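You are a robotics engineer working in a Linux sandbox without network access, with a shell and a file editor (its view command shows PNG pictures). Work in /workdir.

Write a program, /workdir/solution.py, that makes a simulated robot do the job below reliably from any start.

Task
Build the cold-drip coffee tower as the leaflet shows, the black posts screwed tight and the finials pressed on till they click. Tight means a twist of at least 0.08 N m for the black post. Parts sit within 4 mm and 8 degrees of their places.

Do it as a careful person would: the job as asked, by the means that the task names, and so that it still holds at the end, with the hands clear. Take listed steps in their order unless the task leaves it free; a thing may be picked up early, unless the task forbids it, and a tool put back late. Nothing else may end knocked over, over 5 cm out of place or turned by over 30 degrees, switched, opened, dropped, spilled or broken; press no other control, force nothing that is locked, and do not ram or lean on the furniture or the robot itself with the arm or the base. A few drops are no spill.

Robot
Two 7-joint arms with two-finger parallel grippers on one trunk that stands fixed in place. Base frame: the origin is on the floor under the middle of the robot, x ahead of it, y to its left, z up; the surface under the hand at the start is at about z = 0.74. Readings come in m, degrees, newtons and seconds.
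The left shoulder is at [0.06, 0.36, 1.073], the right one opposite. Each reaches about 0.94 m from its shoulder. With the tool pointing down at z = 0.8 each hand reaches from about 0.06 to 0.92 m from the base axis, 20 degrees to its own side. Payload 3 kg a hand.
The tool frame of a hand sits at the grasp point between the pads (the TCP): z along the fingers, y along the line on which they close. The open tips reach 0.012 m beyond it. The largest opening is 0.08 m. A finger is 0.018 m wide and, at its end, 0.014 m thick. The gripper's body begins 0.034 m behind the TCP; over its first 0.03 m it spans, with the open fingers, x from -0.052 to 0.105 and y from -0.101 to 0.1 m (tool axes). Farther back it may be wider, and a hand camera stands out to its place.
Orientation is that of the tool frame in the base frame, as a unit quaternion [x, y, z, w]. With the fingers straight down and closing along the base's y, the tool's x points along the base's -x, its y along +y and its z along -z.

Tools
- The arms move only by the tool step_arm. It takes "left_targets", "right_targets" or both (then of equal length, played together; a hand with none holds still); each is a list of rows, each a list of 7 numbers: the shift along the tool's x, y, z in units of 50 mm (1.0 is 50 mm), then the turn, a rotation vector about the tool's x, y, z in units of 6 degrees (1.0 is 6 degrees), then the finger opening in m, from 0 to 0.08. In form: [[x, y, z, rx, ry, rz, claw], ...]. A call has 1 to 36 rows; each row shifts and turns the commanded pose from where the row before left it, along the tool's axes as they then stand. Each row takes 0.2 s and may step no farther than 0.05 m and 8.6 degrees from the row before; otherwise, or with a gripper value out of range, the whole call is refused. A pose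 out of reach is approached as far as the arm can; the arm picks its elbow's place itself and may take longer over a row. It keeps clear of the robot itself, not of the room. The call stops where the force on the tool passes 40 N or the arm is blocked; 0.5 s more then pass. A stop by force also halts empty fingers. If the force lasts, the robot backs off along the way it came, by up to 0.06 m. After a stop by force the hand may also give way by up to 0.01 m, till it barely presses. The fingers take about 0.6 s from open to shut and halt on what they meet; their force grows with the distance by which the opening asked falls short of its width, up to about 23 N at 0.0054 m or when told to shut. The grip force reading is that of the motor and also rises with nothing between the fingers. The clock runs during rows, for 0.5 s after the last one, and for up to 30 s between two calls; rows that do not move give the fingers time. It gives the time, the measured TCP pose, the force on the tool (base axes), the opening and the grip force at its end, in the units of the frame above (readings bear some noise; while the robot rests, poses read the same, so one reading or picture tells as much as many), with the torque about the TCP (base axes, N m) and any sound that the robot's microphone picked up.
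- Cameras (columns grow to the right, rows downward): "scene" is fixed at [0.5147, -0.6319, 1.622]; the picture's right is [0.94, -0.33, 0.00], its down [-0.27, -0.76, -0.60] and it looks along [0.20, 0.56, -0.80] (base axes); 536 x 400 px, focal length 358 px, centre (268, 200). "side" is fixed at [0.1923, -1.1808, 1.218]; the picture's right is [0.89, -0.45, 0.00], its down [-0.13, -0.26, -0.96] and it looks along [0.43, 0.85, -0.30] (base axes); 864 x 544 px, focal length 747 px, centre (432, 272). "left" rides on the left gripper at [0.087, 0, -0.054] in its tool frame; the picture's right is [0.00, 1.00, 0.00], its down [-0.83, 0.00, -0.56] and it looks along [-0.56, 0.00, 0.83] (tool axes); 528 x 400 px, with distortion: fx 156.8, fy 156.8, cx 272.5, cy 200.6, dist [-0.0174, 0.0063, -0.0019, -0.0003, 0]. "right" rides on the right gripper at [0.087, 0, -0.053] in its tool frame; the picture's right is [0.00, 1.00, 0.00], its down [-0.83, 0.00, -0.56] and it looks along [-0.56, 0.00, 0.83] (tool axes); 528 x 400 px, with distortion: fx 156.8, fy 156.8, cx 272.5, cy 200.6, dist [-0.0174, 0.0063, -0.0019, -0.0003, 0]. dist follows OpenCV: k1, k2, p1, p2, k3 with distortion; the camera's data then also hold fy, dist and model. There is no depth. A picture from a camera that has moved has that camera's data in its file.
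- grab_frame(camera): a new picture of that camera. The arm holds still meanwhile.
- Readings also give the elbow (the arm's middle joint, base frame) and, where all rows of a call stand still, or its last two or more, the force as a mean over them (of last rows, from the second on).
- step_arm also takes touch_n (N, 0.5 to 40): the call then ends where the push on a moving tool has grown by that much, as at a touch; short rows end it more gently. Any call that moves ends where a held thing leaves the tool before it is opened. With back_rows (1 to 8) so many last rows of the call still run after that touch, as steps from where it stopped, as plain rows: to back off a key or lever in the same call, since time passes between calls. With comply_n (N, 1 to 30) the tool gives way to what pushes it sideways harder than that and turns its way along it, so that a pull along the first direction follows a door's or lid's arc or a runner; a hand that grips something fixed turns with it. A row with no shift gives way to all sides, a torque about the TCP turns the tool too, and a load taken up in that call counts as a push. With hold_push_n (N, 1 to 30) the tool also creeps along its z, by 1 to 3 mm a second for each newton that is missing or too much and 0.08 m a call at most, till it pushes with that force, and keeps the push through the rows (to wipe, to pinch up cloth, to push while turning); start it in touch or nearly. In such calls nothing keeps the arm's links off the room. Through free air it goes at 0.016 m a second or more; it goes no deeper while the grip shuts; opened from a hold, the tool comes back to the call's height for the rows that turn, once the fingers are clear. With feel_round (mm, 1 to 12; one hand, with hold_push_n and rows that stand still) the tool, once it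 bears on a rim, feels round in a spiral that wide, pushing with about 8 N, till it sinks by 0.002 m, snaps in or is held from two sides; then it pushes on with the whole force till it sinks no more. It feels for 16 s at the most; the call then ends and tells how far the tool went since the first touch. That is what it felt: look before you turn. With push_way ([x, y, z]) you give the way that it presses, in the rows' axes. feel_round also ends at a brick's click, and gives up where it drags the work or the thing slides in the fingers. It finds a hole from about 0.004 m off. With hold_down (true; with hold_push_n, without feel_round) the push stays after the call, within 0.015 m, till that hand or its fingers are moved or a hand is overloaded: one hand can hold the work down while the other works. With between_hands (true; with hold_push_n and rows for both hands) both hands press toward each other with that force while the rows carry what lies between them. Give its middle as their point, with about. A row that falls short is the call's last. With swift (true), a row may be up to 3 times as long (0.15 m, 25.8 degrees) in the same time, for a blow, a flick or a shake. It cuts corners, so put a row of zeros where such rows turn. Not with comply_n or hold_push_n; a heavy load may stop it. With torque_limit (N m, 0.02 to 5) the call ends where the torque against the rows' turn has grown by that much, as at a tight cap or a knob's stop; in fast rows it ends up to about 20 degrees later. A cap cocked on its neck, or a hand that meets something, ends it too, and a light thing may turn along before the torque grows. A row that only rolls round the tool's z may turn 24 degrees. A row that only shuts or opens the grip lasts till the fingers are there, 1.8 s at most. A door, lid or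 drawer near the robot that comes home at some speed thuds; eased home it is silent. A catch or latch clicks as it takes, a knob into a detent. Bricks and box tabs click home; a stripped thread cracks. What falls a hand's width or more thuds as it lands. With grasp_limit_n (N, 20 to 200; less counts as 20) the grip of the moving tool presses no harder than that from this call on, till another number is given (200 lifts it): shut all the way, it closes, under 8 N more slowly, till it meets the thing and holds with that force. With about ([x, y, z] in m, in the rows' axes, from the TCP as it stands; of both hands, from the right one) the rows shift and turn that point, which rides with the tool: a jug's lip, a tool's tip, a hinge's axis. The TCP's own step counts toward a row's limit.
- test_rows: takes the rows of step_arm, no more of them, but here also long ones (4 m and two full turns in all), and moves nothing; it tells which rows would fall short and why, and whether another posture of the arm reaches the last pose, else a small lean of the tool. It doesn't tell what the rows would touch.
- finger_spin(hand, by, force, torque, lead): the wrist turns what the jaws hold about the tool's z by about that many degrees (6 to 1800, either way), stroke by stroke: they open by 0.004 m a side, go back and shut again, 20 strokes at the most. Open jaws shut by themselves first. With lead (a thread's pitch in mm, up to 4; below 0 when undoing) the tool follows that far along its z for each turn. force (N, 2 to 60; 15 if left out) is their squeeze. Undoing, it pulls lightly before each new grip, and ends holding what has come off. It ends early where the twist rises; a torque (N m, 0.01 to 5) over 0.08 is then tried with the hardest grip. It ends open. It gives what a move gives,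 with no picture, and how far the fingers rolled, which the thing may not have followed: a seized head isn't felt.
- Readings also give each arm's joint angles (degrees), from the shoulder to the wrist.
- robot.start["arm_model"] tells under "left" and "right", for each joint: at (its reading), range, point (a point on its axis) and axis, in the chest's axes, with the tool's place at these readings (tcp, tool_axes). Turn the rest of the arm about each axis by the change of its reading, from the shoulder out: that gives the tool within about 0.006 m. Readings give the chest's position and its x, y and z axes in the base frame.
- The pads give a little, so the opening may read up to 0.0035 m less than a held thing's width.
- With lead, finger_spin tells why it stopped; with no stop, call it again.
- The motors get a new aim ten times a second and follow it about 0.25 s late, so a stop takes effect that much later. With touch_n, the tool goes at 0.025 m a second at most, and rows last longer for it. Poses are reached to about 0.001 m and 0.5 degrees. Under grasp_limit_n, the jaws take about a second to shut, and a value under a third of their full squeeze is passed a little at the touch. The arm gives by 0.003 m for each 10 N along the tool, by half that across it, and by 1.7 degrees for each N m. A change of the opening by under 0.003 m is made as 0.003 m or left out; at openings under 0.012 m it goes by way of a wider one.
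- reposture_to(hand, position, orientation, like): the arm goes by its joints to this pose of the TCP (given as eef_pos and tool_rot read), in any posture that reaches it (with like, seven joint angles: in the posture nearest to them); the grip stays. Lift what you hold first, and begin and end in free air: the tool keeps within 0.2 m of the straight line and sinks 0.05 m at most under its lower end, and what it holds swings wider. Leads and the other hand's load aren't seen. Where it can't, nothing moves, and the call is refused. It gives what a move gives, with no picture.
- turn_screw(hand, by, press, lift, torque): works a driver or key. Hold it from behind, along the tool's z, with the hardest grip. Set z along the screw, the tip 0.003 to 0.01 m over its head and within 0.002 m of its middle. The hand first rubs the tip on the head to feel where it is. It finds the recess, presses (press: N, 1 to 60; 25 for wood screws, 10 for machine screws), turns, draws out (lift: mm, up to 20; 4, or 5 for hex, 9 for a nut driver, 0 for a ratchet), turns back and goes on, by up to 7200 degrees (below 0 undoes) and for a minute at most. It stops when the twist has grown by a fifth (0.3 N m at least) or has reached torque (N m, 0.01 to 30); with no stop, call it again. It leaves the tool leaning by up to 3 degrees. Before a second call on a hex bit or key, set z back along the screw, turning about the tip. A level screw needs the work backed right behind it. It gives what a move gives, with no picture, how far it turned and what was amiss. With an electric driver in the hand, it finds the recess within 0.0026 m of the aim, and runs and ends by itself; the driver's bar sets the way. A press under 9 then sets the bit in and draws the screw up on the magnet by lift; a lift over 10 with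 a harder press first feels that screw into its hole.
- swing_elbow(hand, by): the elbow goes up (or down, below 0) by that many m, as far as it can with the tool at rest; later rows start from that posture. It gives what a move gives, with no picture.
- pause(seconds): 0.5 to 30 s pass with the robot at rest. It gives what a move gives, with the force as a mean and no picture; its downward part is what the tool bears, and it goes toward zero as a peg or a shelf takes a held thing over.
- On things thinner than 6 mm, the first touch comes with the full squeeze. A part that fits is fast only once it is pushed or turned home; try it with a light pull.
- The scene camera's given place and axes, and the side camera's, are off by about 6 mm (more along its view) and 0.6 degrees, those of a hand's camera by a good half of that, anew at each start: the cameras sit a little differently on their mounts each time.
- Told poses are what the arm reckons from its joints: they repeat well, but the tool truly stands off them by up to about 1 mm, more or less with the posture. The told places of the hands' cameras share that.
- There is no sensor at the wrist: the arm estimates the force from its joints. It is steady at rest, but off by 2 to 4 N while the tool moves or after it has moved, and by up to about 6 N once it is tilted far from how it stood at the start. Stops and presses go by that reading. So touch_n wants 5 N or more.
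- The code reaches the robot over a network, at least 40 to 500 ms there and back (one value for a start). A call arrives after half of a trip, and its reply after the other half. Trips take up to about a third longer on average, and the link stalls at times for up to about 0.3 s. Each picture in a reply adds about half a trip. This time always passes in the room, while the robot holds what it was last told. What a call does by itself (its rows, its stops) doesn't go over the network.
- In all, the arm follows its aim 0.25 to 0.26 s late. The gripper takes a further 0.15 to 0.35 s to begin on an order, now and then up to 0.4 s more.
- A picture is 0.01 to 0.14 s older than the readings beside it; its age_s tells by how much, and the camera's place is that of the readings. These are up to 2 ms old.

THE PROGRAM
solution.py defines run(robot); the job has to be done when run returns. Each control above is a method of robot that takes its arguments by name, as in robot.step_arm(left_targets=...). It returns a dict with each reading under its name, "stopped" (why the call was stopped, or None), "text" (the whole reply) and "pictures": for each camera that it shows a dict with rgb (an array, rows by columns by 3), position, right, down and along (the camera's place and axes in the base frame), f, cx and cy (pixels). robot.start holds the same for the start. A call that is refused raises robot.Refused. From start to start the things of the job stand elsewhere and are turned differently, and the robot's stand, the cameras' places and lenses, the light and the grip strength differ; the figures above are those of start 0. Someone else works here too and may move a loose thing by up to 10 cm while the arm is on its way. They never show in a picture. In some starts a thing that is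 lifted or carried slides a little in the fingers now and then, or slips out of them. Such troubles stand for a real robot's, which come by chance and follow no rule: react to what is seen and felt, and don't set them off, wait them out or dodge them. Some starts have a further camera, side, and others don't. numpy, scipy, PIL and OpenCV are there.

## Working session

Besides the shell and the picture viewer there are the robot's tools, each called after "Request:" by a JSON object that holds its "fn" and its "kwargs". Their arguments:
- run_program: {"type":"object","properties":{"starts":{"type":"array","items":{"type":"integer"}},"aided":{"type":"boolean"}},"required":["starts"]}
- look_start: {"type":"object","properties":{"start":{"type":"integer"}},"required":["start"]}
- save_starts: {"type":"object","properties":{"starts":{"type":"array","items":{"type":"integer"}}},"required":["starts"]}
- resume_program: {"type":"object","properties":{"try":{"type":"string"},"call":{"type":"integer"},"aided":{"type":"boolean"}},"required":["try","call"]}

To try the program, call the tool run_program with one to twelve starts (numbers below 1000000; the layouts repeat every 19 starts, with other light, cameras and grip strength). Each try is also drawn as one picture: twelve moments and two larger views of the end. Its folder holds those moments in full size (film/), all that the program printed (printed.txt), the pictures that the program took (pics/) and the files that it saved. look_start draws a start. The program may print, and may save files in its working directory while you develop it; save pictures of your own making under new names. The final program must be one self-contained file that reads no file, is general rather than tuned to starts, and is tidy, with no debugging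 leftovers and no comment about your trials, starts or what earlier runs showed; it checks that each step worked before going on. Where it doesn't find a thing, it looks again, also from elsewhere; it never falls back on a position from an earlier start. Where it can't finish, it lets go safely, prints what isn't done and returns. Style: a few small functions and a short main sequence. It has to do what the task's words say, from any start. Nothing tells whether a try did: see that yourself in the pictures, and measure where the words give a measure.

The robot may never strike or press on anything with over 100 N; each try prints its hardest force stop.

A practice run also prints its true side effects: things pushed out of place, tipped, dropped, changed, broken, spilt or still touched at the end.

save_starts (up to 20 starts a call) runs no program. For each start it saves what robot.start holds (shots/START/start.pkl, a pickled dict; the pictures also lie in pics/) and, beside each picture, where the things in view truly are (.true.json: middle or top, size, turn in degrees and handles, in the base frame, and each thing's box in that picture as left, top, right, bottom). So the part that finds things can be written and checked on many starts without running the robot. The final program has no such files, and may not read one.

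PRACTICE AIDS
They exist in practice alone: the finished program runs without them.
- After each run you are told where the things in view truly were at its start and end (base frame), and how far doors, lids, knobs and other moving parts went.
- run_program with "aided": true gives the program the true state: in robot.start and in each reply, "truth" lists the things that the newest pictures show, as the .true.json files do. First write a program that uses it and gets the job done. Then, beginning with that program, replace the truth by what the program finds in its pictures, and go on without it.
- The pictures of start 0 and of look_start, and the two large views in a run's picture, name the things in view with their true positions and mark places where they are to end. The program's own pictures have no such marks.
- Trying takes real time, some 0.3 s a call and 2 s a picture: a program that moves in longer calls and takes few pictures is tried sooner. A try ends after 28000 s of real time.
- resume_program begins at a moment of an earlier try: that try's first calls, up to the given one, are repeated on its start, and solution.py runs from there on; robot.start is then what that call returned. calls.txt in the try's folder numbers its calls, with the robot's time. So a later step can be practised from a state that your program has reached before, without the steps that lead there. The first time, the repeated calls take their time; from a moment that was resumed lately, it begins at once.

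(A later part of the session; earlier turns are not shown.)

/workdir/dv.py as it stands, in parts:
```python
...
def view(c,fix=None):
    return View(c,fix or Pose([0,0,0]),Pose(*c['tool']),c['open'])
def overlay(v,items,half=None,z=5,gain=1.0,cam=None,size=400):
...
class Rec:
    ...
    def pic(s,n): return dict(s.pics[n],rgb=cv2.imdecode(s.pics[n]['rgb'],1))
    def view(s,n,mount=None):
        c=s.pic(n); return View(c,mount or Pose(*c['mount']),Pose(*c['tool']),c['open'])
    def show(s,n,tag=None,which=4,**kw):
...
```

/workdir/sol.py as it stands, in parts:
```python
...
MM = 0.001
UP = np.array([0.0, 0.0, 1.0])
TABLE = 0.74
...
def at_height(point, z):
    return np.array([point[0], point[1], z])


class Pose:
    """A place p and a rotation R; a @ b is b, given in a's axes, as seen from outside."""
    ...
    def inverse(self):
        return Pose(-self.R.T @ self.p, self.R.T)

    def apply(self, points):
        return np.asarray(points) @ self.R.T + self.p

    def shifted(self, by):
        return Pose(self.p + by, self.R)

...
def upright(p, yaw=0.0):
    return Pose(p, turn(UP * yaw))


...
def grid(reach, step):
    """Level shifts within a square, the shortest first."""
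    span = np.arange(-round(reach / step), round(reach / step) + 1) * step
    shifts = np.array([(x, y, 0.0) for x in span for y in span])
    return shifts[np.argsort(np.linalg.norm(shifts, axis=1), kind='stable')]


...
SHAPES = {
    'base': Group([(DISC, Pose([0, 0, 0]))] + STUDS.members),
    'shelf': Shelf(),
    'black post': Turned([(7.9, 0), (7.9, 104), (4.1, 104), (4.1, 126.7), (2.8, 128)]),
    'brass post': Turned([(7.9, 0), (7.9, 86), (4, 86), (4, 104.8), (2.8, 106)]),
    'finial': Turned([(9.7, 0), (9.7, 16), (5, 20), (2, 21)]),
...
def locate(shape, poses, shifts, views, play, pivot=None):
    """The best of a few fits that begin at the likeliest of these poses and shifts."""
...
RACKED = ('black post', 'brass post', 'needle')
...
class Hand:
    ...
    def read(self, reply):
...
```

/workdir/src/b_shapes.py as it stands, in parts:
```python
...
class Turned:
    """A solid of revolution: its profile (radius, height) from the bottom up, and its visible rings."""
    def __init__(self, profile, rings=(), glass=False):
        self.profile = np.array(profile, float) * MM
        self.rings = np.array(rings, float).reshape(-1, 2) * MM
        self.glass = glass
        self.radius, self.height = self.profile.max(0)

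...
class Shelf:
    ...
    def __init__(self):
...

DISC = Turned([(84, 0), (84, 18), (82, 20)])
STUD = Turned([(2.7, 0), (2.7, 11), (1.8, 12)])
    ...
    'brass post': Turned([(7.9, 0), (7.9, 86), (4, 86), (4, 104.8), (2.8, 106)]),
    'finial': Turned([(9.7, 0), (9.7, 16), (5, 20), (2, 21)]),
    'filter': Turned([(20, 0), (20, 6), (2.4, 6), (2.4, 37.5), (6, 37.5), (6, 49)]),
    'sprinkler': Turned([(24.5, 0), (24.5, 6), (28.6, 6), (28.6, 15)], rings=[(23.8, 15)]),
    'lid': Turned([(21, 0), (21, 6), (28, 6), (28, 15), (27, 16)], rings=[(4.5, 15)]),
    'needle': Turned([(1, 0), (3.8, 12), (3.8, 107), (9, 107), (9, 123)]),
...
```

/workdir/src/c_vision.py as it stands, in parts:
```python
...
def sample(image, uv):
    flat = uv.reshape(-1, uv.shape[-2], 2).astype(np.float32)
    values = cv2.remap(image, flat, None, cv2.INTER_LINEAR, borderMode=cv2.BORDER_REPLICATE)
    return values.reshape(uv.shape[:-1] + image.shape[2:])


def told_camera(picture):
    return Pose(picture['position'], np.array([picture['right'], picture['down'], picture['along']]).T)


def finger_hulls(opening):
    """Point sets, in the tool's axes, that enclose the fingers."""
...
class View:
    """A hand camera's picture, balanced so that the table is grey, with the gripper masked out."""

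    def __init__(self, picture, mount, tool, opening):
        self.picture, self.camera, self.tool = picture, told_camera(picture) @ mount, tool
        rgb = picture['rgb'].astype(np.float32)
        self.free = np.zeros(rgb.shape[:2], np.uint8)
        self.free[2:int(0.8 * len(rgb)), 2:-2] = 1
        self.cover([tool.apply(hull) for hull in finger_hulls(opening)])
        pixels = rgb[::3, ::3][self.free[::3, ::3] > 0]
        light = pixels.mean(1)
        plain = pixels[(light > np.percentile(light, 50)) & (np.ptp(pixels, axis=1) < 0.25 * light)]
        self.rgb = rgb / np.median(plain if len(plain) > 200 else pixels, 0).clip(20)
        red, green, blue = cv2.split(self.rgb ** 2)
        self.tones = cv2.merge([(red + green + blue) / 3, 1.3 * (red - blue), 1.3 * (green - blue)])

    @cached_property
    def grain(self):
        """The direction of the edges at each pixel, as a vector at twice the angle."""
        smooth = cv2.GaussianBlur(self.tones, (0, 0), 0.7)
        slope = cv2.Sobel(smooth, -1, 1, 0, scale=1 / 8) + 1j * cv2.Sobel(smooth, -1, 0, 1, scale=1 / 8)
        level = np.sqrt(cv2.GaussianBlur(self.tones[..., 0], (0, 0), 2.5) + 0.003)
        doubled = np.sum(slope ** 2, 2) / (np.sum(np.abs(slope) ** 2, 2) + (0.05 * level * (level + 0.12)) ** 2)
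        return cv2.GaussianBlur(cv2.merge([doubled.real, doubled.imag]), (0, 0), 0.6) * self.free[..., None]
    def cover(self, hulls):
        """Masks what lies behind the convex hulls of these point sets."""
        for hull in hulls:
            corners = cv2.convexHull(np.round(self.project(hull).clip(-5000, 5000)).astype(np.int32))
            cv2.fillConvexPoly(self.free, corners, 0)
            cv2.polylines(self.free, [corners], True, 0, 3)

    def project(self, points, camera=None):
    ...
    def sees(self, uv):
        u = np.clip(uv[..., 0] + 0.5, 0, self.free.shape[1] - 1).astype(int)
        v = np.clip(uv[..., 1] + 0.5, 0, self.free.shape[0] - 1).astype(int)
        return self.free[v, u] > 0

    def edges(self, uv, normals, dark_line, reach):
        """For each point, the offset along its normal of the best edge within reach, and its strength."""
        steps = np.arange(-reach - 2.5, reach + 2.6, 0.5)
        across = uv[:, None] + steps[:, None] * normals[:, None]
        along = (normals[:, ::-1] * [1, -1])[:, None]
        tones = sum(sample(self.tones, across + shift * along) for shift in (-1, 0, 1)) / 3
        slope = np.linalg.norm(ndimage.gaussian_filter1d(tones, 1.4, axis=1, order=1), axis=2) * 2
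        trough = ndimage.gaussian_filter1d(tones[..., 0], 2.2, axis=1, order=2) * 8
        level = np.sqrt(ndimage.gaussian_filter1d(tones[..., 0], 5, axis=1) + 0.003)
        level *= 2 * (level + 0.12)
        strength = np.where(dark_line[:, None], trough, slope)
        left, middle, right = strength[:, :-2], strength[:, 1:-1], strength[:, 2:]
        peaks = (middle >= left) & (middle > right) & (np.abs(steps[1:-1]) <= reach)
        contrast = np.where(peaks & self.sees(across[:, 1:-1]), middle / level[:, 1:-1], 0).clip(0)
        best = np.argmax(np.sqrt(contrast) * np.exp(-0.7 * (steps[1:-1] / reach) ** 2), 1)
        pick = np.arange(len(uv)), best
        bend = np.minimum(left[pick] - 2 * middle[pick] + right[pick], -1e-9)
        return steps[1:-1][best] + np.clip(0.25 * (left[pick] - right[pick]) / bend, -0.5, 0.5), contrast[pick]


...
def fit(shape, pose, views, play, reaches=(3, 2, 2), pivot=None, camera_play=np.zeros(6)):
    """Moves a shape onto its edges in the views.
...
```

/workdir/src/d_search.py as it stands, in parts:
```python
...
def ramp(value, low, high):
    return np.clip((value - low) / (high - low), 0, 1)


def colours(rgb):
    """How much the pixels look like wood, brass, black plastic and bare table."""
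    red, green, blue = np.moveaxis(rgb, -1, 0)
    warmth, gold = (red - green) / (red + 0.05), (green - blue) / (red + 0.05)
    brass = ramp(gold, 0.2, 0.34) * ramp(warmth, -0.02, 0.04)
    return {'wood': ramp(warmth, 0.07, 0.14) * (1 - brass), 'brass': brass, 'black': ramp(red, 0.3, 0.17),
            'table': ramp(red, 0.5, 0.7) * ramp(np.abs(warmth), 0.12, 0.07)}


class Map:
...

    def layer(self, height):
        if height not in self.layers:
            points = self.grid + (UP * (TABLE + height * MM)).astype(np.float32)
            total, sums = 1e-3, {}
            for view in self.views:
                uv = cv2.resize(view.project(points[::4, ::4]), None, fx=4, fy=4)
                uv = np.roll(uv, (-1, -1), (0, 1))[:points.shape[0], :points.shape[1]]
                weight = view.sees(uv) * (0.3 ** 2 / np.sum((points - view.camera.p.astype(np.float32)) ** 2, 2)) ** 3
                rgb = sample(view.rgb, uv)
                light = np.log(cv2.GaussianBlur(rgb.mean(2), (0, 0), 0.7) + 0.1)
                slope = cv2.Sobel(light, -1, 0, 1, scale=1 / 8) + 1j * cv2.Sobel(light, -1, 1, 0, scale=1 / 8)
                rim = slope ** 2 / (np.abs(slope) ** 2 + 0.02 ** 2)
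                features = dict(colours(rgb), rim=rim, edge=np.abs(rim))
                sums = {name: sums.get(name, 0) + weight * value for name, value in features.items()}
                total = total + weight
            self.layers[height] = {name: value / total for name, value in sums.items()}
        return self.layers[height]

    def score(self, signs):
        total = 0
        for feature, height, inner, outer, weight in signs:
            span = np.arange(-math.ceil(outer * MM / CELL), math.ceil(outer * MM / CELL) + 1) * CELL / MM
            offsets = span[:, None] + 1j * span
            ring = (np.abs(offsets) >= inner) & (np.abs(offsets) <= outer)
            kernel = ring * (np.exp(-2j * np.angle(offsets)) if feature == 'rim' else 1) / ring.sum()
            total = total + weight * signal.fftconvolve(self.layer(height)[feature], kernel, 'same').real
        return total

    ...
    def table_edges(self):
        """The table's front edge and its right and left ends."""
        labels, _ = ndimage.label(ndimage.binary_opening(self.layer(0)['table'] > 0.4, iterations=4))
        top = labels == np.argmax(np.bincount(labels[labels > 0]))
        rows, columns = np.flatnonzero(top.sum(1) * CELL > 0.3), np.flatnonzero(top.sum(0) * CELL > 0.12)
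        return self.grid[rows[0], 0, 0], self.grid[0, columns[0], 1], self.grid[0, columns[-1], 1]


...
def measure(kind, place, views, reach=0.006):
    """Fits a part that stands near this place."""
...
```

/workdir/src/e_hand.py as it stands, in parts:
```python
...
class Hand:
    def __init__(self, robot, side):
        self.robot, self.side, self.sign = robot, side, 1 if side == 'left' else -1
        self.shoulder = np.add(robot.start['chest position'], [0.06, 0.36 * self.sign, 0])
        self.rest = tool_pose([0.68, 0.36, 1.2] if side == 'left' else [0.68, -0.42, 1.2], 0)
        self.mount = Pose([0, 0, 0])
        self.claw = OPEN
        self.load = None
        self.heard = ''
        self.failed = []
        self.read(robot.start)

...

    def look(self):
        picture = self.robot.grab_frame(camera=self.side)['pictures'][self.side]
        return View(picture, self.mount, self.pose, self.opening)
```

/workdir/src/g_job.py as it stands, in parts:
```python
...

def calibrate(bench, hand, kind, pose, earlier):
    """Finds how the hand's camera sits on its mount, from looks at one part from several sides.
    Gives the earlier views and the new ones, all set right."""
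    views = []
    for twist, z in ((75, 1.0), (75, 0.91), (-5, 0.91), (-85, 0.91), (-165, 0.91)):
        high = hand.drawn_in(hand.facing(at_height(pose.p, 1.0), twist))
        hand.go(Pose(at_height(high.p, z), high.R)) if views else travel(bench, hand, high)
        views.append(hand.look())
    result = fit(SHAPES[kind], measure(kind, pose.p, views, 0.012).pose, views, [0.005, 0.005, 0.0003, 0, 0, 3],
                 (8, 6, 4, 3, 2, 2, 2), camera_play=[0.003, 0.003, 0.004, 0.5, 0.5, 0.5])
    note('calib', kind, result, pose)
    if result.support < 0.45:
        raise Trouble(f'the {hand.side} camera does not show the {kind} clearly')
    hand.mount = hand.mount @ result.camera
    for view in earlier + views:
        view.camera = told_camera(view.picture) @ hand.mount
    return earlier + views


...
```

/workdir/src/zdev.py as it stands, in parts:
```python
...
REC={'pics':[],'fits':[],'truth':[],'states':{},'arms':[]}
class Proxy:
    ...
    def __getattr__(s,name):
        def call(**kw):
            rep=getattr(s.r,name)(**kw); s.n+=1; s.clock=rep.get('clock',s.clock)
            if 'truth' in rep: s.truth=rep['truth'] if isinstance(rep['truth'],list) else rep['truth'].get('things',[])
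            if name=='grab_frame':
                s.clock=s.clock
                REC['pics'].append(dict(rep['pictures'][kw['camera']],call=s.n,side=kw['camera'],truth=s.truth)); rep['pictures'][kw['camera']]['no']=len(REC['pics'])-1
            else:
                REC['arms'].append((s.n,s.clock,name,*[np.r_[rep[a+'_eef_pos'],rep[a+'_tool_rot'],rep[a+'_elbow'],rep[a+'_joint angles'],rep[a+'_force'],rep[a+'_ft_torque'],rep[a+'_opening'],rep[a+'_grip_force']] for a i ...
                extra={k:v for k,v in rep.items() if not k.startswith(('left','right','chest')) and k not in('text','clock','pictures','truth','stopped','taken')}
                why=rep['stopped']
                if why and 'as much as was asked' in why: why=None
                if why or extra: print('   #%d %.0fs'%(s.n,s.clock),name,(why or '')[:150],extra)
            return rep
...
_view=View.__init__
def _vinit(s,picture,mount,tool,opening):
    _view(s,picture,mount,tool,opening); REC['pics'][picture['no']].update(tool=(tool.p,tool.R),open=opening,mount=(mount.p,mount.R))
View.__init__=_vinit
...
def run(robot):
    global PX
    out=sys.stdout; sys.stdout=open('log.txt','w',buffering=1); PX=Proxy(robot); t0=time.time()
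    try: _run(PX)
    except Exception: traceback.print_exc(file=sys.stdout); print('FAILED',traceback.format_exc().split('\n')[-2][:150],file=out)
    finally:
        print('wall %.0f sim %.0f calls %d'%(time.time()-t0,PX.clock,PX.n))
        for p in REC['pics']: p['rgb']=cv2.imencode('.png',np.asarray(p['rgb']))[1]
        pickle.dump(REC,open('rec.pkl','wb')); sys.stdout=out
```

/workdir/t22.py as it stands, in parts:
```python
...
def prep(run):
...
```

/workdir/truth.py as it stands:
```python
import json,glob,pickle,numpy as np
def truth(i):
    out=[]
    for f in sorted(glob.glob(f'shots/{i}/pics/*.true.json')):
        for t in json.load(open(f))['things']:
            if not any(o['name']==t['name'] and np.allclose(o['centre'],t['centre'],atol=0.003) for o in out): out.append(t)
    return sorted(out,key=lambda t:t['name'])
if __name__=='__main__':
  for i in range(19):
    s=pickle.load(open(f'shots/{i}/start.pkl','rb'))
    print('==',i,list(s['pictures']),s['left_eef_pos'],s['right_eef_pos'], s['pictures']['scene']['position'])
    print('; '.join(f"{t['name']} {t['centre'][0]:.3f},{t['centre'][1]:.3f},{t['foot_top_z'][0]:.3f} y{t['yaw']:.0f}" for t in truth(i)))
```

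```bash
cd /workdir && cp -r src src_v2 && cat t4.py && cat fake.py | head -150; free -m
```

```text
from dv import *
import sys; fx=pickle.load(open('fx.pkl','rb'))
for s in map(int,sys.argv[1:]):
    p,T=load(s)
    vs=[view(c,fx[s,k[1]]) for k,c in p.items() if k[0]=='s' and k[1] in 'RL']
    t0=time.time(); M=Map(vs,(0.3,-0.8),(1.02,0.62)); e=M.table_edges()
    parts=[]; out=[]
    for k,n in COUNTS.items():
        new=search(M,k,n,parts,e); parts+=[(k,q) for q in new]
        for t in T:
            if NAME[t['name']]==k:
                q=min(new,key=lambda q:gap(q.p,tpose(t).p)) if new else Pose([0,0,0])
                d=gap(q.p,tpose(t).p)*1e3; dy=wrap(q.yaw-tpose(t).yaw,120) if k in('base','shelf') else 0
                if d>6 or abs(dy)>3: out.append('%s %.0fmm %.0fdeg %s'%(k,d,dy,tpose(t).p))
    print('\n==',s,len(parts),'%.1fs'%(time.time()-t0),out,flush=True)
# kinematic dry run of the planner on known layouts, no pictures
import sol, sys, pickle, time
from dv import *
from truth import truth
np.set_printoptions(precision=0,suppress=True)
class Fake:
    Refused=KeyboardInterrupt
    def __init__(s,start):
        s.start=dict(start); s.rep=dict(start,stopped=None); s.t=0; s.high={}
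    def step_arm(s,touch_n=None,**kw):
        (k,rows),=kw.items(); side=k.split('_')[0]; assert 1<=len(rows)<=36
        P=Pose(s.rep[side+'_eef_pos'],Rotation.from_quat(s.rep[side+'_tool_rot']).as_matrix())
        for r in rows:
            assert np.linalg.norm(r[:3])<=1 and np.linalg.norm(r[3:6])*6<=8.6,r
            P=P@Pose(np.array(r[:3])*.05,turn(np.array(r[3:6])*6)); s.check(side,P,r[6])
        s.t+=.2*len(rows)+.8
        op=rows[-1][6] or (GRIPS[s.cur.kind].width if s.cur else 0)
        s.rep=dict(s.rep,**{side+'_eef_pos':P.p,side+'_tool_rot':Rotation.from_matrix(P.R).as_quat(),side+'_opening':op})
        return s.rep
    def finger_spin(s,**kw): return dict(s.rep,stopped='torque')
    def check(s,side,P,op):
        h=getattr(s.b,side); c=clearance(h,P,s.b.room([s.cur])._replace(back=9,left=9)); lc=9
        if h.load and s.flying:
            pts=np.vstack(hulls_of(h.load.kind,P@h.load.pose))[::3]; cols=s.b.room().columns; cols=cols[cols[:,3]>s.floor+.003]
            lc=np.maximum(beside(pts,cols),pts[:,2:]-cols[:,3]).min()
        if h.spare_reach(P)<0.002 or not -200<h.twist(P)<110 or c<0.003 or lc<0.004: k=s.cur.kind if s.cur else ''; s.bad[k]=np.minimum(s.bad.get(k,99),[h.spare_reach(P)*1e3,155-abs(h.twist(P)+45),c*1e3,lc*1e3])
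_take=sol.take
def take(bench,part,plan):
    F.cur=part; _take(bench,part,plan)
_travel=sol.travel
def travel(bench,hand,goal):
    if hand.load: F.flying=True; F.floor=underside(hand.load.kind,hand.pose@hand.load.pose)
    t=time.process_time(); _travel(bench,hand,goal); F.flying=False; F.cpu=max(F.cpu,time.process_time()-t)
def lower(h,tool,e): h.go(tool); return 0
def note(tag,kind,*a):
    if a and isinstance(a[0],Plan):
        p=a[0]
        if tag!='plan' or 2.2<p.cost<1e9: LOG.append('%s %s %.1f%s'%(tag,kind,p.cost,(' p%.0f'%(180-p.put.lean) if p.put else '')+(' %s%.0fmm'%(p.hand.side[0],gap(p.put.p,p.take.p)*1e3) if tag!='plan' and p.put else '')))
class V:
    def cover(s,h): pass
sol.take=take; sol.travel=travel; sol.lower=lower; sol.note=note; sol.press_finial=lambda *a:0; Hand.look=lambda s:V()
sol.Map=lambda *a:0; sol.search=lambda *a:[B.base.pose]; sol.locate=lambda sh,ps,*a:Fit(ps[len(ps)//2],1,None)
def find_part(bench,kind,near):
    p=F.cur; sol.look_round(bench,near,.96,3); k=p.kind
    p.pose=upright(at_height(p.pose.p,TABLE)) if standing(p.pose) else resting(k,at_height(middle(k,p.pose),TABLE),p.pose.yaw,LYING[k]); bench.parts.append(p)
sol.find_part=find_part
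FRONT={0:.48,1:.49,2:.49,3:.39,4:.44,5:.38,6:.48,10:.49,11:.49,13:.38}
import os
def layout(i,rng):
    T=truth(i); parts=[Part(NAME[t['name']],tpose(t) if NAME[t['name']] in THREEFOLD else Pose(tpose(t).p)) for t in T]
    bl=sorted([p for p in parts if p.kind=='black post'],key=lambda p:p.pose.p[0]); parts.append(Part('black post',Pose(2*bl[1].pose.p-bl[0].pose.p)))
    front=FRONT.get(i,min(p.pose.p[0] for p in parts)-.04)
    while sum(p.kind=='finial' for p in parts)<3:
        q=np.array([front+rng.uniform(.05,.38),rng.uniform(-.55,-.05),.74])
        if all(gap(q,p.pose.p)>CORES[p.kind]+.05+.04*(p.kind=='shelf') for p in parts): parts.append(Part('finial',Pose(q)))
    return parts,front
RAD={'base':.084,'shelf':.077,'carafe':.038,'flask':.036,'cup':.029,'sprinkler':.029,'lid':.028,'filter':.02,'finial':.01,'needle':.027}
def random_layout(rng):
  while True:
    front=rng.uniform(.38,.49); b=np.array([front+rng.uniform(.2,.32),rng.uniform(-.2,.055),.74])
    parts=[Part('base',upright(b,rng.uniform(0,360)))]; c=b+[rng.uniform(-.12,.08),rng.uniform(.35,.44),.012]; R=upright(c,rng.uniform(-30,10))
    parts+=[Part(k,Pose(R.apply([x,y,0]))) for k,y in(('brass post',-.026),('black post',.026)) for x in(-.06,0,.06)]
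    for k,n in COUNTS.items():
        if k in('base','brass post','black post'): continue
        for _ in range(n):
            for t in range(200):
                y=rng.uniform(0,.3) if k=='shelf' else rng.uniform(-.29,-.15) if k=='needle' else rng.uniform(-.5,.15)
                q=np.array([b[0]+rng.uniform(-.16,.08) if k=='needle' else front+rng.uniform(.045,.42),b[1]+y,.74])
                if all(gap(q,p.pose.p)>RAD.get(p.kind,.025)+RAD[k]+.022+.02*(p.kind=='base') for p in parts) and gap(q,(.06,.36 if k=='shelf' else -.36))<(.83 if k=='shelf' else .89):
                    parts.append(Part(k,upright(q+UP*.012*(k=='needle'),rng.uniform(0,360)*(k=='shelf')))); break
    if len(parts)==19: return parts,front
def topple(B,rng,kind):
    p=B.of_kind(kind)[0]
    for t in range(500):
        q=resting(kind,at_height(p.pose.p,TABLE)+np.r_[rng.normal(0,.07,2),0],rng.uniform(0,360),180 if kind=='cup' and rng.random()<.5 else LYING[kind]); c=np.array(columns_of(kind,q))
        if (beside(c,B.room([p]).columns)-c[:,2:3]).min()>.002 and c[:,0].min()>B.edges[0]+.01 and c[:,0].max()<B.edges[0]+.44 and c[:,1].max()<B.walls[1]-.03: p.pose=q; LOG.append('[%s falls %.0f]'%(kind,q.lean)); return
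if __name__=='__main__':
  FALL=os.environ.get('FALL')
  for i in map(int,sys.argv[1:]):
    rng=np.random.default_rng(i); LOG=[]; t0=time.time()
    parts,front=layout(i%19,rng) if i<1000 else random_layout(rng)
    F=Fake(pickle.load(open(f'shots/{i%19}/start.pkl','rb'))); B=F.b=Bench(F); F.cur=None; F.bad={}; F.flying=False; F.cpu=0
    B.base=[p for p in parts if p.kind=='base'][0]; B.parts=[p for p in parts if p is not B.base]; B.edges=(front,min(p.pose.p[1] for p in parts)-.1,.6)
    B.holders=holder_columns(B.things()); B.walls=front+.45,max(p.pose.p[1] for p in parts)+.11
    fall=rng.choice([n for n,(k,_) in enumerate(STEPS) if k in LYING]) if FALL else -1
    try:
        sol.persist(B,sol.bring_base_near); sol.schedule_moves(B)
        for n in range(len(STEPS)):
            if n==fall: topple(B,rng,STEPS[n][0])
            sol.persist(B,sol.install,n)
            if FALL and n==fall and STEPS[n][0]!=STEPS[min(n+1,17)][0]: break
            if FALL and n<fall: LOG.clear()
        sol.withdraw(B)
    except Exception as e:
        import traceback; LOG.append('EXC %r %s'%(e,traceback.format_exc().split('\n')[-4:-2] if not isinstance(e,Stuck) else ''))
    print(i,'%.0fs cpu%.0f/%.1f'%(F.t,time.time()-t0,F.cpu),'; '.join(LOG),F.bad or '',flush=True)
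               total        used        free      shared  buff/cache   available
Mem:            3984         358        3268          13         584        3626
Swap:              0           0           0
```

```bash
cd /workdir && python - <<'E'
import re
def sub(f,a,b,n=1):
    s=open(f).read(); assert s.count(a)>=1,(f,a); assert n==0 or s.count(a)==n,(f,a,s.count(a)); open(f,'w').write(s.replace(a,b))
# shapes
sub('src/b_shapes.py',"DISC = Turned([(84, 0), (84, 18), (82, 20)])","DISC = Turned([(83.7, 0), (83.7, 17), (80.7, 20)])")
sub('src/b_shapes.py',"Turned([(9.7, 0), (9.7, 16), (5, 20), (2, 21)])","Turned([(9.7, 0), (9.7, 15.5), (6.5, 20), (1, 21)])")
sub('src/b_shapes.py',"Turned([(24.5, 0), (24.5, 6), (28.6, 6), (28.6, 15)]","Turned([(24, 0), (24, 5), (28.6, 5), (28.6, 15)]")
sub('src/b_shapes.py',"Turned([(21, 0), (21, 6), (28, 6), (28, 15), (27, 16)]","Turned([(21, 0), (21, 5), (28, 5), (28, 15), (27, 16)]")
# views
sub('src/c_vision.py','''    def __init__(self, picture, mount, tool, opening):
        self.picture, self.camera, self.tool = picture, told_camera(picture) @ mount, tool
        rgb = picture['rgb'].astype(np.float32)
        self.free = np.zeros(rgb.shape[:2], np.uint8)
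        self.free[2:int(0.8 * len(rgb)), 2:-2] = 1
        self.cover([tool.apply(hull) for hull in finger_hulls(opening)])
        pixels = rgb[::3, ::3][self.free[::3, ::3] > 0]
        light = pixels.mean(1)
        plain = pixels[(light > np.percentile(light, 50)) & (np.ptp(pixels, axis=1) < 0.25 * light)]
        self.rgb = rgb / np.median(plain if len(plain) > 200 else pixels, 0).clip(20)
        red, green, blue = cv2.split(self.rgb ** 2)
        self.tones = cv2.merge([(red + green + blue) / 3, 1.3 * (red - blue), 1.3 * (green - blue)])

    @cached_property
    def grain(self):
        """The direction of the edges at each pixel, as a vector at twice the angle."""
        smooth = cv2.GaussianBlur(self.tones, (0, 0), 0.7)
        slope = cv2.Sobel(smooth, -1, 1, 0, scale=1 / 8) + 1j * cv2.Sobel(smooth, -1, 0, 1, scale=1 / 8)
        level = np.sqrt(cv2.GaussianBlur(self.tones[..., 0], (0, 0), 2.5) + 0.003)
''','''    def __init__(self, picture, camera, tool, opening):
        self.picture, self.camera, self.tool = picture, camera, tool
        rgb = picture['rgb'].astype(np.float32)
        self.free = np.zeros(rgb.shape[:2], np.uint8)
        self.free[2:int(0.8 * len(rgb)), 2:-2] = 1
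        self.cover([tool.apply(hull) for hull in finger_hulls(opening)])
        pixels = rgb[::3, ::3][self.free[::3, ::3] > 0]
        light = pixels.mean(1)
        plain = pixels[(light > np.percentile(light, 50)) & (np.ptp(pixels, axis=1) < 0.25 * light)]
        self.white = np.median(plain if len(plain) > 200 else pixels, 0).clip(20)

    @property
    def rgb(self):
        return self.picture['rgb'].astype(np.float32) / self.white

    @cached_property
    def grain(self):
        """The direction of the edges at each pixel, as a vector at twice the angle."""
        tones = tones_of(self.rgb)
        smooth = cv2.GaussianBlur(tones, (0, 0), 0.7)
        slope = cv2.Sobel(smooth, -1, 1, 0, scale=1 / 8) + 1j * cv2.Sobel(smooth, -1, 0, 1, scale=1 / 8)
        level = np.sqrt(cv2.GaussianBlur(tones[..., 0], (0, 0), 2.5) + 0.003)
''')
sub('src/c_vision.py',"        tones = sum(sample(self.tones, across + shift * along) for shift in (-1, 0, 1)) / 3\n",
"        tones = tones_of(sample(self.rgb, np.stack([across - along, across, across + along]))).mean(0)\n")
sub('src/c_vision.py','''def told_camera(picture):''','''def tones_of(rgb):
    """Brightness and two colour differences, in proportion to the light."""
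    red, green, blue = np.moveaxis(rgb ** 2, -1, 0)
    return np.stack([(red + green + blue) / 3, 1.3 * (red - blue), 1.3 * (green - blue)], -1)


def told_camera(picture):''')
E
OMP_NUM_THREADS=1 python - <<'E'
import numpy as np,time,cv2
a=(np.random.rand(400,528,3)*255).astype(np.uint8); w=np.array([200,190,180],np.float32)
t=time.time()
for i in range(100): b=a.astype(np.float32)/w
print((time.time()-t)*10,'ms')
t=time.time()
for i in range(100): b=a.astype(np.float32)
print((time.time()-t)*10,'ms')
E
```

```text
0.8728218078613281 ms
0.055298805236816406 ms
```

```bash
cd /workdir && cat > ed.py <<'E'
def sub(f,a,b,n=1):
    f='/workdir/src/'+f
    s=open(f).read(); assert s.count(a)>=1,(f,a); assert n==0 or s.count(a)==n,(f,a,s.count(a)); open(f,'w').write(s.replace(a,b))
E
python - <<'E'
from ed import sub
sub('c_vision.py',"        tones = tones_of(sample(self.rgb, np.stack([across - along, across, across + along]))).mean(0)\n",
"        tones = sum(sample(self.tones, across + shift * along) for shift in (-1, 0, 1)) / 3\n")
sub('c_vision.py','''def tones_of(rgb):
    """Brightness and two colour differences, in proportion to the light."""
    red, green, blue = np.moveaxis(rgb ** 2, -1, 0)
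    return np.stack([(red + green + blue) / 3, 1.3 * (red - blue), 1.3 * (green - blue)], -1)


''','')
sub('c_vision.py','''    @cached_property
    def grain(self):
        """The direction of the edges at each pixel, as a vector at twice the angle."""
        tones = tones_of(self.rgb)
        smooth = cv2.GaussianBlur(tones, (0, 0), 0.7)
''','''    @cached_property
    def tones(self):
        """Brightness and two colour differences, in proportion to the light."""
        red, green, blue = cv2.split(self.rgb ** 2)
        return cv2.merge([(red + green + blue) / 3, 1.3 * (red - blue), 1.3 * (green - blue)])

    @cached_property
    def grain(self):
        """The direction of the edges at each pixel, as a vector at twice the angle."""
        smooth = cv2.GaussianBlur(self.tones, (0, 0), 0.7)
''')
sub('c_vision.py',"GaussianBlur(tones[..., 0], (0, 0), 2.5)","GaussianBlur(self.tones[..., 0], (0, 0), 2.5)")
sub('d_search.py','''def colours(rgb):
    """How much the pixels look like wood, brass, black plastic and bare table."""
    red, green, blue = np.moveaxis(rgb, -1, 0)
    warmth, gold = (red - green) / (red + 0.05), (green - blue) / (red + 0.05)
    brass = ramp(gold, 0.2, 0.34) * ramp(warmth, -0.02, 0.04)
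    return {'wood': ramp(warmth, 0.07, 0.14) * (1 - brass), 'brass': brass, 'black': ramp(red, 0.3, 0.17),
            'table': ramp(red, 0.5, 0.7) * ramp(np.abs(warmth), 0.12, 0.07)}
''','''def likeness(rgb, feature):
    """How much the pixels look like wood, brass, black plastic, bare table, an edge or, with its direction, a rim."""
    red, green, blue = cv2.split(rgb)
    if feature in ('rim', 'edge'):
        light = np.log(cv2.GaussianBlur((red + green + blue) / 3, (0, 0), 0.7) + 0.1)
        slope = cv2.Sobel(light, -1, 0, 1, scale=1 / 8) + 1j * cv2.Sobel(light, -1, 1, 0, scale=1 / 8)
        return (slope if feature == 'rim' else np.abs(slope)) ** 2 / (np.abs(slope) ** 2 + 0.02 ** 2)
    if feature == 'black':
        return ramp(red, 0.3, 0.17)
    warmth, gold = (red - green) / (red + 0.05), (green - blue) / (red + 0.05)
    if feature == 'table':
        return ramp(red, 0.5, 0.7) * ramp(np.abs(warmth), 0.12, 0.07)
    brass = ramp(gold, 0.2, 0.34) * ramp(warmth, -0.02, 0.04)
    return brass if feature == 'brass' else ramp(warmth, 0.07, 0.14) * (1 - brass)
''')
s=open('src/d_search.py').read()
a=s.index("    def layer(self, height):"); b=s.index("    def score(self, signs):")
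s=s[:a]+'''    def layer(self, feature, height):
        """The mean of a feature over the views, of which the nearest count most."""
        if (feature, height) not in self.layers:
            points, weights, total = self.grid[::4, ::4] + UP * (TABLE + height * MM), 1e-3, 0
            for view in self.views:
                nearness = (0.3 / np.linalg.norm(points - view.camera.p, axis=2)) ** 6
                fine = cv2.resize(np.dstack([view.project(points), nearness]).astype(np.float32), None, fx=4, fy=4)
                fine = np.roll(fine, (-1, -1), (0, 1))[:self.grid.shape[0], :self.grid.shape[1]]
                weight = view.sees(fine[..., :2]) * fine[..., 2]
                weights, total = weights + weight, total + weight * likeness(sample(view.rgb, fine[..., :2]), feature)
            self.layers[feature, height] = total / weights
        return self.layers[feature, height]

'''+s[b:]
s=s.replace("self.layer(height)[feature]","self.layer(feature, height)").replace("self.layer(0)['table']","self.layer('table', 0)")
open('src/d_search.py','w').write(s)
# hand
sub('e_hand.py',"        self.mount = Pose([0, 0, 0])\n","        self.mount, self.offset = Pose([0, 0, 0]), np.zeros(3)\n")
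sub('e_hand.py','''    def look(self):
        picture = self.robot.grab_frame(camera=self.side)['pictures'][self.side]
        return View(picture, self.mount, self.pose, self.opening)
''','''    def camera(self, picture):
        return told_camera(picture).shifted(-self.offset) @ self.mount

    def look(self):
        picture = self.robot.grab_frame(camera=self.side)['pictures'][self.side]
        return View(picture, self.camera(picture), self.pose, self.opening)
''')
sub('g_job.py','''        views.append(hand.look())
    result = fit(SHAPES[kind], measure(kind''','''        views.append(hand.look())
    hand.offset = told_offset(earlier + views)
    for view in views:
        view.camera = hand.camera(view.picture)
    result = fit(SHAPES[kind], measure(kind''')
sub('g_job.py',"        view.camera = told_camera(view.picture) @ hand.mount\n","        view.camera = hand.camera(view.picture)\n")
sub('g_job.py','''def calibrate(bench''','''def told_offset(views):
    """By how much the told places of a camera are shifted, level, against those of its tool."""
    axes = np.vstack([np.c_[view.tool.R, np.eye(3)[:, :2]] for view in views])
    apart = np.hstack([view.picture['position'] - view.tool.p for view in views])
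    return np.r_[np.linalg.lstsq(axes, apart, rcond=None)[0][3:], 0]


def calibrate(bench''')
sub('zdev.py','''def _vinit(s,picture,mount,tool,opening):
    _view(s,picture,mount,tool,opening); REC['pics'][picture['no']].update(tool=(tool.p,tool.R),open=opening,mount=(mount.p,mount.R))''',
'''def _vinit(s,picture,camera,tool,opening):
    _view(s,picture,camera,tool,opening); REC['pics'][picture['no']].update(tool=(tool.p,tool.R),open=opening,camera=(camera.p,camera.R))''')
sub('zdev.py',"REC['pics'].append(dict(rep['pictures'][kw['camera']],call=s.n,","REC['pics'].append(dict(rep['pictures'][kw['camera']],rgb=cv2.imencode('.png',np.asarray(rep['pictures'][kw['camera']]['rgb']))[1],call=s.n,")
sub('zdev.py',"        for p in REC['pics']: p['rgb']=cv2.imencode('.png',np.asarray(p['rgb']))[1]\n","        import resource; print('peak MB',resource.getrusage(0).ru_maxrss//1024)\n")
sub('zdev.py',"if why and 'as much as was asked' in why: why=None","if why and 'as much as was asked' in why: why='T'")
s=open('dv.py').read()
s=s.replace("c=s.pic(n); return View(c,mount or Pose(*c['mount']),Pose(*c['tool']),c['open'])","c=s.pic(n); return View(c,told_camera(c)@mount if mount else Pose(*c['camera']) if 'camera' in c else told_camera(c)@Pose(*c['mount']),Pose(*c['tool']),c['open'])")
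s=s.replace("return View(c,fix or Pose([0,0,0]),","return View(c,told_camera(c)@(fix or Pose([0,0,0])),")
open('dv.py','w').write(s)
E
sh build.sh; OMP_NUM_THREADS=1 python t28.py; OMP_NUM_THREADS=1 python t4.py 19 20 21 22 23 24 25 29 30 32 | grep ==
```

```text
py peak 10 MB now ['11004', '3308']
import peak 114 MB now ['117040', '60592']
rec peak 146 MB now ['149644', '93196']
views 20 peak 167 MB now ['171500', '112480']
base peak 207 MB now ['213008', '148904']
shelf peak 233 MB now ['239008', '174904']
all peak 316 MB now ['317840', '253736']
19 5.637168645858765
== 19 19 3.8s []
== 20 19 3.6s []
== 21 19 3.6s []
== 22 19 4.0s []
== 23 19 3.7s ['carafe 60mm 0deg [ 0.74 -0.22  0.74]', 'carafe 96mm 0deg [ 0.7  -0.23  0.74]']
== 24 19 3.7s ['carafe 68mm 0deg [ 0.8  -0.18  0.74]', 'carafe 77mm 0deg [ 0.8  -0.17  0.74]']
== 25 19 3.9s ['carafe 62mm 0deg [ 0.92 -0.34  0.74]']
== 29 19 3.6s []
== 30 19 3.7s []
== 32 19 3.6s []
```

```bash
cd /workdir && cat > t29.py <<'E'
from t22 import *
def recal(R):
    for f in [f for f in R.fits if f[1]=='calib'][:2]:
        side=R.pics[f[0]]['side']; R.M[side]=Pose([0,0,0])
        R.M[side]=fit(SHAPES[f[2]],f[4],[mk(R,n) for n in range(f[0]-4,f[0]+1)],[0.005,0.005,0.0003,0,0,3],(8,6,4,3,2,2,2),camera_play=[0.003,0.003,0.004,0.5,0.5,0.5]).camera
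def mk(R,n):
    side=R.pics[n]['side']; v=R.view(n,Pose([0,0,0])); v.camera=v.camera.shifted(-R.b[side])@R.M[side]; return v
if __name__=='__main__':
  out={}
  for s in(57,59,61,64,66,67,68):
    R=prep(f'013_start{s}'); recal(R); held=None
    for i,f in enumerate(R.fits):
        k=f[2]
        if f[1]=='take' and k!='base' and f[5]>.4:
            v=mk(R,f[0]); p=f[4].shifted(-R.b[R.pics[f[0]]['side']]); 
            if k not in RACKED and p.p[2]<.745: p=upright(at_height(p.p,TABLE),p.yaw)
            took=locate(SHAPES[k],[p],grid(.006,.0015),[v],[.003,.003,0,0,0,3*(k=='shelf')]).pose; first=True
        if f[1]=='gripped':
            held=Pose(*R.pics[f[0]]['tool']).inverse()@took; held.p[1]=np.sign(held.p[1])*.0324*(k=='shelf')
        if f[1]=='held':
            v=mk(R,f[0]); pivot=upright(v.tool.p,v.tool.yaw); play=[.0005,.0007,.002,.3,.7,k=='shelf']; P=v.tool@held
            still=fit(SHAPES[k],P,[v],play,pivot=pivot)
            alt=locate(SHAPES[k],[P],np.outer(np.arange(-.014,-.0035,.001),UP),[v],play,pivot)
            d=lambda r:pivot.R.T@(r.pose.p-P.p)*1e3
            out.setdefault(k,[]).append((s,f[0],first,still.support,*d(still),alt.support,d(alt)[2])); first=False
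  pickle.dump(out,open('t29.pkl','wb'))
  for k,L in out.items():
    A=np.array(L); F=A[A[:,2]>0]; print(k,len(F),len(A),'sup',np.percentile(F[:,3],[0,50,100]),'move',F[:,4:7].mean(0),F[:,4:7].std(0))
    for a in A:
        if a[3]<.5 or (a[7]>a[3]-.05 and a[8]-a[6]<-1.5) or abs(a[6])>1.5: print('      ',a)
E
OMP_NUM_THREADS=1 python t29.py
```

```text
black post 21 21 sup [0.7  0.89 0.97] move [ 0.37  0.08 -0.04] [0.32 0.61 0.48]
carafe 9 9 sup [0.6  0.64 0.75] move [-0.05  0.16 -1.04] [0.47 0.48 0.7 ]
       [66.   36.    1.    0.62 -0.08  0.12 -2.94  0.63 -3.01]
shelf 14 14 sup [0.36 0.73 0.76] move [ 0.28  0.4  -0.3 ] [0.64 0.5  0.46]
       [ 66.    70.     1.     0.36   0.99   0.74   0.26   0.28 -10.06]
cup 8 10 sup [0.68 0.79 0.88] move [-0.02  0.06 -0.14] [0.12 0.24 0.28]
filter 8 8 sup [0.35 0.68 0.76] move [ 0.28 -0.12 -0.31] [0.14 0.35 0.36]
       [67.   25.    1.    0.35  0.06  0.02 -0.42  0.39 -2.37]
sprinkler 7 7 sup [0.73 0.77 0.86] move [ 0.34  0.16 -0.14] [0.21 0.34 0.5 ]
brass post 21 22 sup [0.73 0.89 0.96] move [0.28 0.08 0.05] [0.25 0.43 0.36]
       [67.   69.    1.    0.89 -0.24  0.61  0.19  0.85 -2.3 ]
finial 23 43 sup [0.49 0.58 0.83] move [ 0.02 -0.03 -0.15] [0.05 0.19 0.4 ]
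       [57.   74.    0.    0.42 -0.03 -0.13 -0.83  0.35 -8.39]
       [59.   79.    0.    0.43 -0.    0.12 -0.16  0.24 -6.85]
       [ 59.    83.     1.     0.49   0.01   0.07  -0.05   0.39 -14.32]
       [ 64.    83.     0.     0.49   0.    -0.02  -0.24   0.31 -12.62]
       [ 64.   103.     0.     0.5    0.01  -0.15   0.12   0.49 -13.1 ]
       [ 64.   105.     0.     0.49   0.04  -0.11   0.61   0.43 -12.53]
flask 3 3 sup [0.71 0.74 0.75] move [ 1.38  0.04 -0.45] [0.25 0.58 0.18]
lid 3 3 sup [0.78 0.85 0.91] move [ 0.37 -0.01 -0.72] [0.04 0.48 0.39]
needle 3 3 sup [0.55 0.59 0.77] move [-0.17 -1.   -0.2 ] [0.65 0.56 0.42]
       [ 59.   106.     1.     0.55  -0.86  -1.71  -0.79   0.52 -13.04]
```

```bash
cd /workdir && for d in runs/010*; do echo $d $(grep -ci "slip\|left the tool\|leaves\|dropped\|thud" $d/log.txt) $(tail -1 $d/log.txt); done; grep -ih "slip\|thud\|left the" runs/010*/log.txt | cut -c1-200 | head -20; for s in 58 62 63 73 75; do ls -la runs/013_start$s | head -20; tail -3 runs/013_start$s/log.txt | cut -c1-150; done
```

```text
runs/010_start57 0 wall 2113 sim 908 calls 364
runs/010_start58 0 wall 988 sim 536 calls 137
runs/010_start59 1 wall 265 sim 161 calls 79
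runs/010_start61 0 wall 1935 sim 849 calls 294
runs/010_start62 2 wall 1342 sim 664 calls 196
runs/010_start63 2 wall 1227 sim 618 calls 183
runs/010_start64 0 wall 1453 sim 693 calls 225
runs/010_start66 0 wall 3 sim 3 calls 1
runs/010_start67 0 wall 1390 sim 689 calls 223
runs/010_start68 0 wall 1206 sim 619 calls 181
runs/010_start73 1 wall 1467 sim 711 calls 232
runs/010_start75 0 wall 150 sim 82 calls 43
the black post has slipped out of the fingers
   #113 516s step_arm stopped in row 4 (right hand): the held thing left the tool; the commanded pose is now the measured one {'stopped in row 4 (right hand)': 'the held thing left the tool; the comma
the carafe has slipped out of the fingers
   #156 566s step_arm stopped in row 4 (left hand): the held thing left the tool; the commanded pose is now the measured one {'stopped in row 4 (left hand)': 'the held thing left the tool; the command
the shelf has slipped out of the fingers
the brass post has slipped out of the fingers
total 104
drwxr-xr-x  4 agent agent  4096 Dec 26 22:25 .
drwxr-xr-x 64 agent agent  4096 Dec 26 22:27 ..
drwxr-xr-x  2 agent agent  4096 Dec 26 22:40 .link
-rw-r--r--  1 agent agent  2509 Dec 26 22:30 log.txt
drwxr-xr-x  2 agent agent  4096 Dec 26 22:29 pics
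-rw-r--r--  1 agent agent     0 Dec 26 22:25 printed.txt
-rw-r--r--  1 agent agent 85333 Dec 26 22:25 solution.py
===== #59 109s slide base cost 0.38 right take [726.4 -68.3 775. ] yaw 30 pitch 0 put [616.4  -8.3 775. ] yaw 30 pitch 0
#61 112s take base pic 23 sup 0.66 moved [ 0.6 -0.4  0. ] [0.  0.  0.7] err [-0.6  0.6  0. ] tilt 0 yaw 1.1
#65 122s slid base f [ 5.1 -2.3 -3.3] open 5.9 height 0.0
total 104
drwxr-xr-x  4 agent agent  4096 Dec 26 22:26 .
drwxr-xr-x 64 agent agent  4096 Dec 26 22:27 ..
drwxr-xr-x  2 agent agent  4096 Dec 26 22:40 .link
-rw-r--r--  1 agent agent  1797 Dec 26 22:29 log.txt
drwxr-xr-x  2 agent agent  4096 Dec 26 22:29 pics
-rw-r--r--  1 agent agent     0 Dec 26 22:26 printed.txt
-rw-r--r--  1 agent agent 85333 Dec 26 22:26 solution.py
===== #42 79s slide base cost 0.08 left take [651.6 -14.2 775. ] yaw -30 pitch 0 put [621.6   5.8 775. ] yaw -30 pitch 0
#45 96s take base pic 20 sup 0.63 moved [-0.4 -1.3  0. ] [0.  0.  0.7] err [ 1.1 -0.6  0. ] tilt 0 yaw 0.5
#49 103s slid base f [ 3.4 -2.1 -0.5] open 5.7 height 0.0
total 104
drwxr-xr-x  4 agent agent  4096 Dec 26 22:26 .
drwxr-xr-x 64 agent agent  4096 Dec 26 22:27 ..
drwxr-xr-x  2 agent agent  4096 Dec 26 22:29 .link
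-rw-r--r--  1 agent agent  1763 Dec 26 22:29 log.txt
drwxr-xr-x  2 agent agent  4096 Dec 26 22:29 pics
-rw-r--r--  1 agent agent     0 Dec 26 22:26 printed.txt
-rw-r--r--  1 agent agent 85333 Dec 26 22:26 solution.py
      filter [ 643.4 -219.5  740. ] 0 err [-0.6  0.5  0. ] tilt 0
===== #42 70s aside sprinkler cost 0.02 right take [582.5 -84.5 759. ] yaw 30 pitch 0 put [ 762.5 -284.5  759. ] yaw -30 pitch 0
#46 92s take sprinkler pic 20 sup 0.61 moved [ 0.9 -0.1  0. ] [0. 0. 0.] err [1.3 0.5 0. ] tilt 0
total 104
drwxr-xr-x  4 agent agent  4096 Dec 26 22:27 .
drwxr-xr-x 64 agent agent  4096 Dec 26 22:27 ..
drwxr-xr-x  2 agent agent  4096 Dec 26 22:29 .link
-rw-r--r--  1 agent agent   216 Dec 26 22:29 log.txt
drwxr-xr-x  2 agent agent  4096 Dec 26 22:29 pics
-rw-r--r--  1 agent agent     0 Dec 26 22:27 printed.txt
-rw-r--r--  1 agent agent 85333 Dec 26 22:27 solution.py
#23 38s calib base pic 10 sup 0.79 moved [-4.  1. -0.] [ 0.   0.  -0.6] err [ 1.  -1.9 -0. ] tilt 0 yaw -0.2
#42 74s calib shelf pic 19 sup 0.84 moved [1.7 5.6 0. ] [0.  0.  0.1] err [-1.  -0.7  0. ] tilt 0 yaw -0.1
total 104
drwxr-xr-x  4 agent agent  4096 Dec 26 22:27 .
drwxr-xr-x 64 agent agent  4096 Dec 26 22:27 ..
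drwxr-xr-x  2 agent agent  4096 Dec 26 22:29 .link
-rw-r--r--  1 agent agent   220 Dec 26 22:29 log.txt
drwxr-xr-x  2 agent agent  4096 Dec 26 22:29 pics
-rw-r--r--  1 agent agent     0 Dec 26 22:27 printed.txt
-rw-r--r--  1 agent agent 85333 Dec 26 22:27 solution.py
#23 42s calib base pic 10 sup 0.85 moved [ 2.2 -1.2 -0. ] [0.  0.  0.2] err [-1.7 -1.  -0. ] tilt 0 yaw 0.2
#42 80s calib shelf pic 19 sup 0.84 moved [ 4.2  3.3 -0. ] [ 0.   0.  -0.1] err [-0.9  0.6 -0. ] tilt 0 yaw 0.3
```

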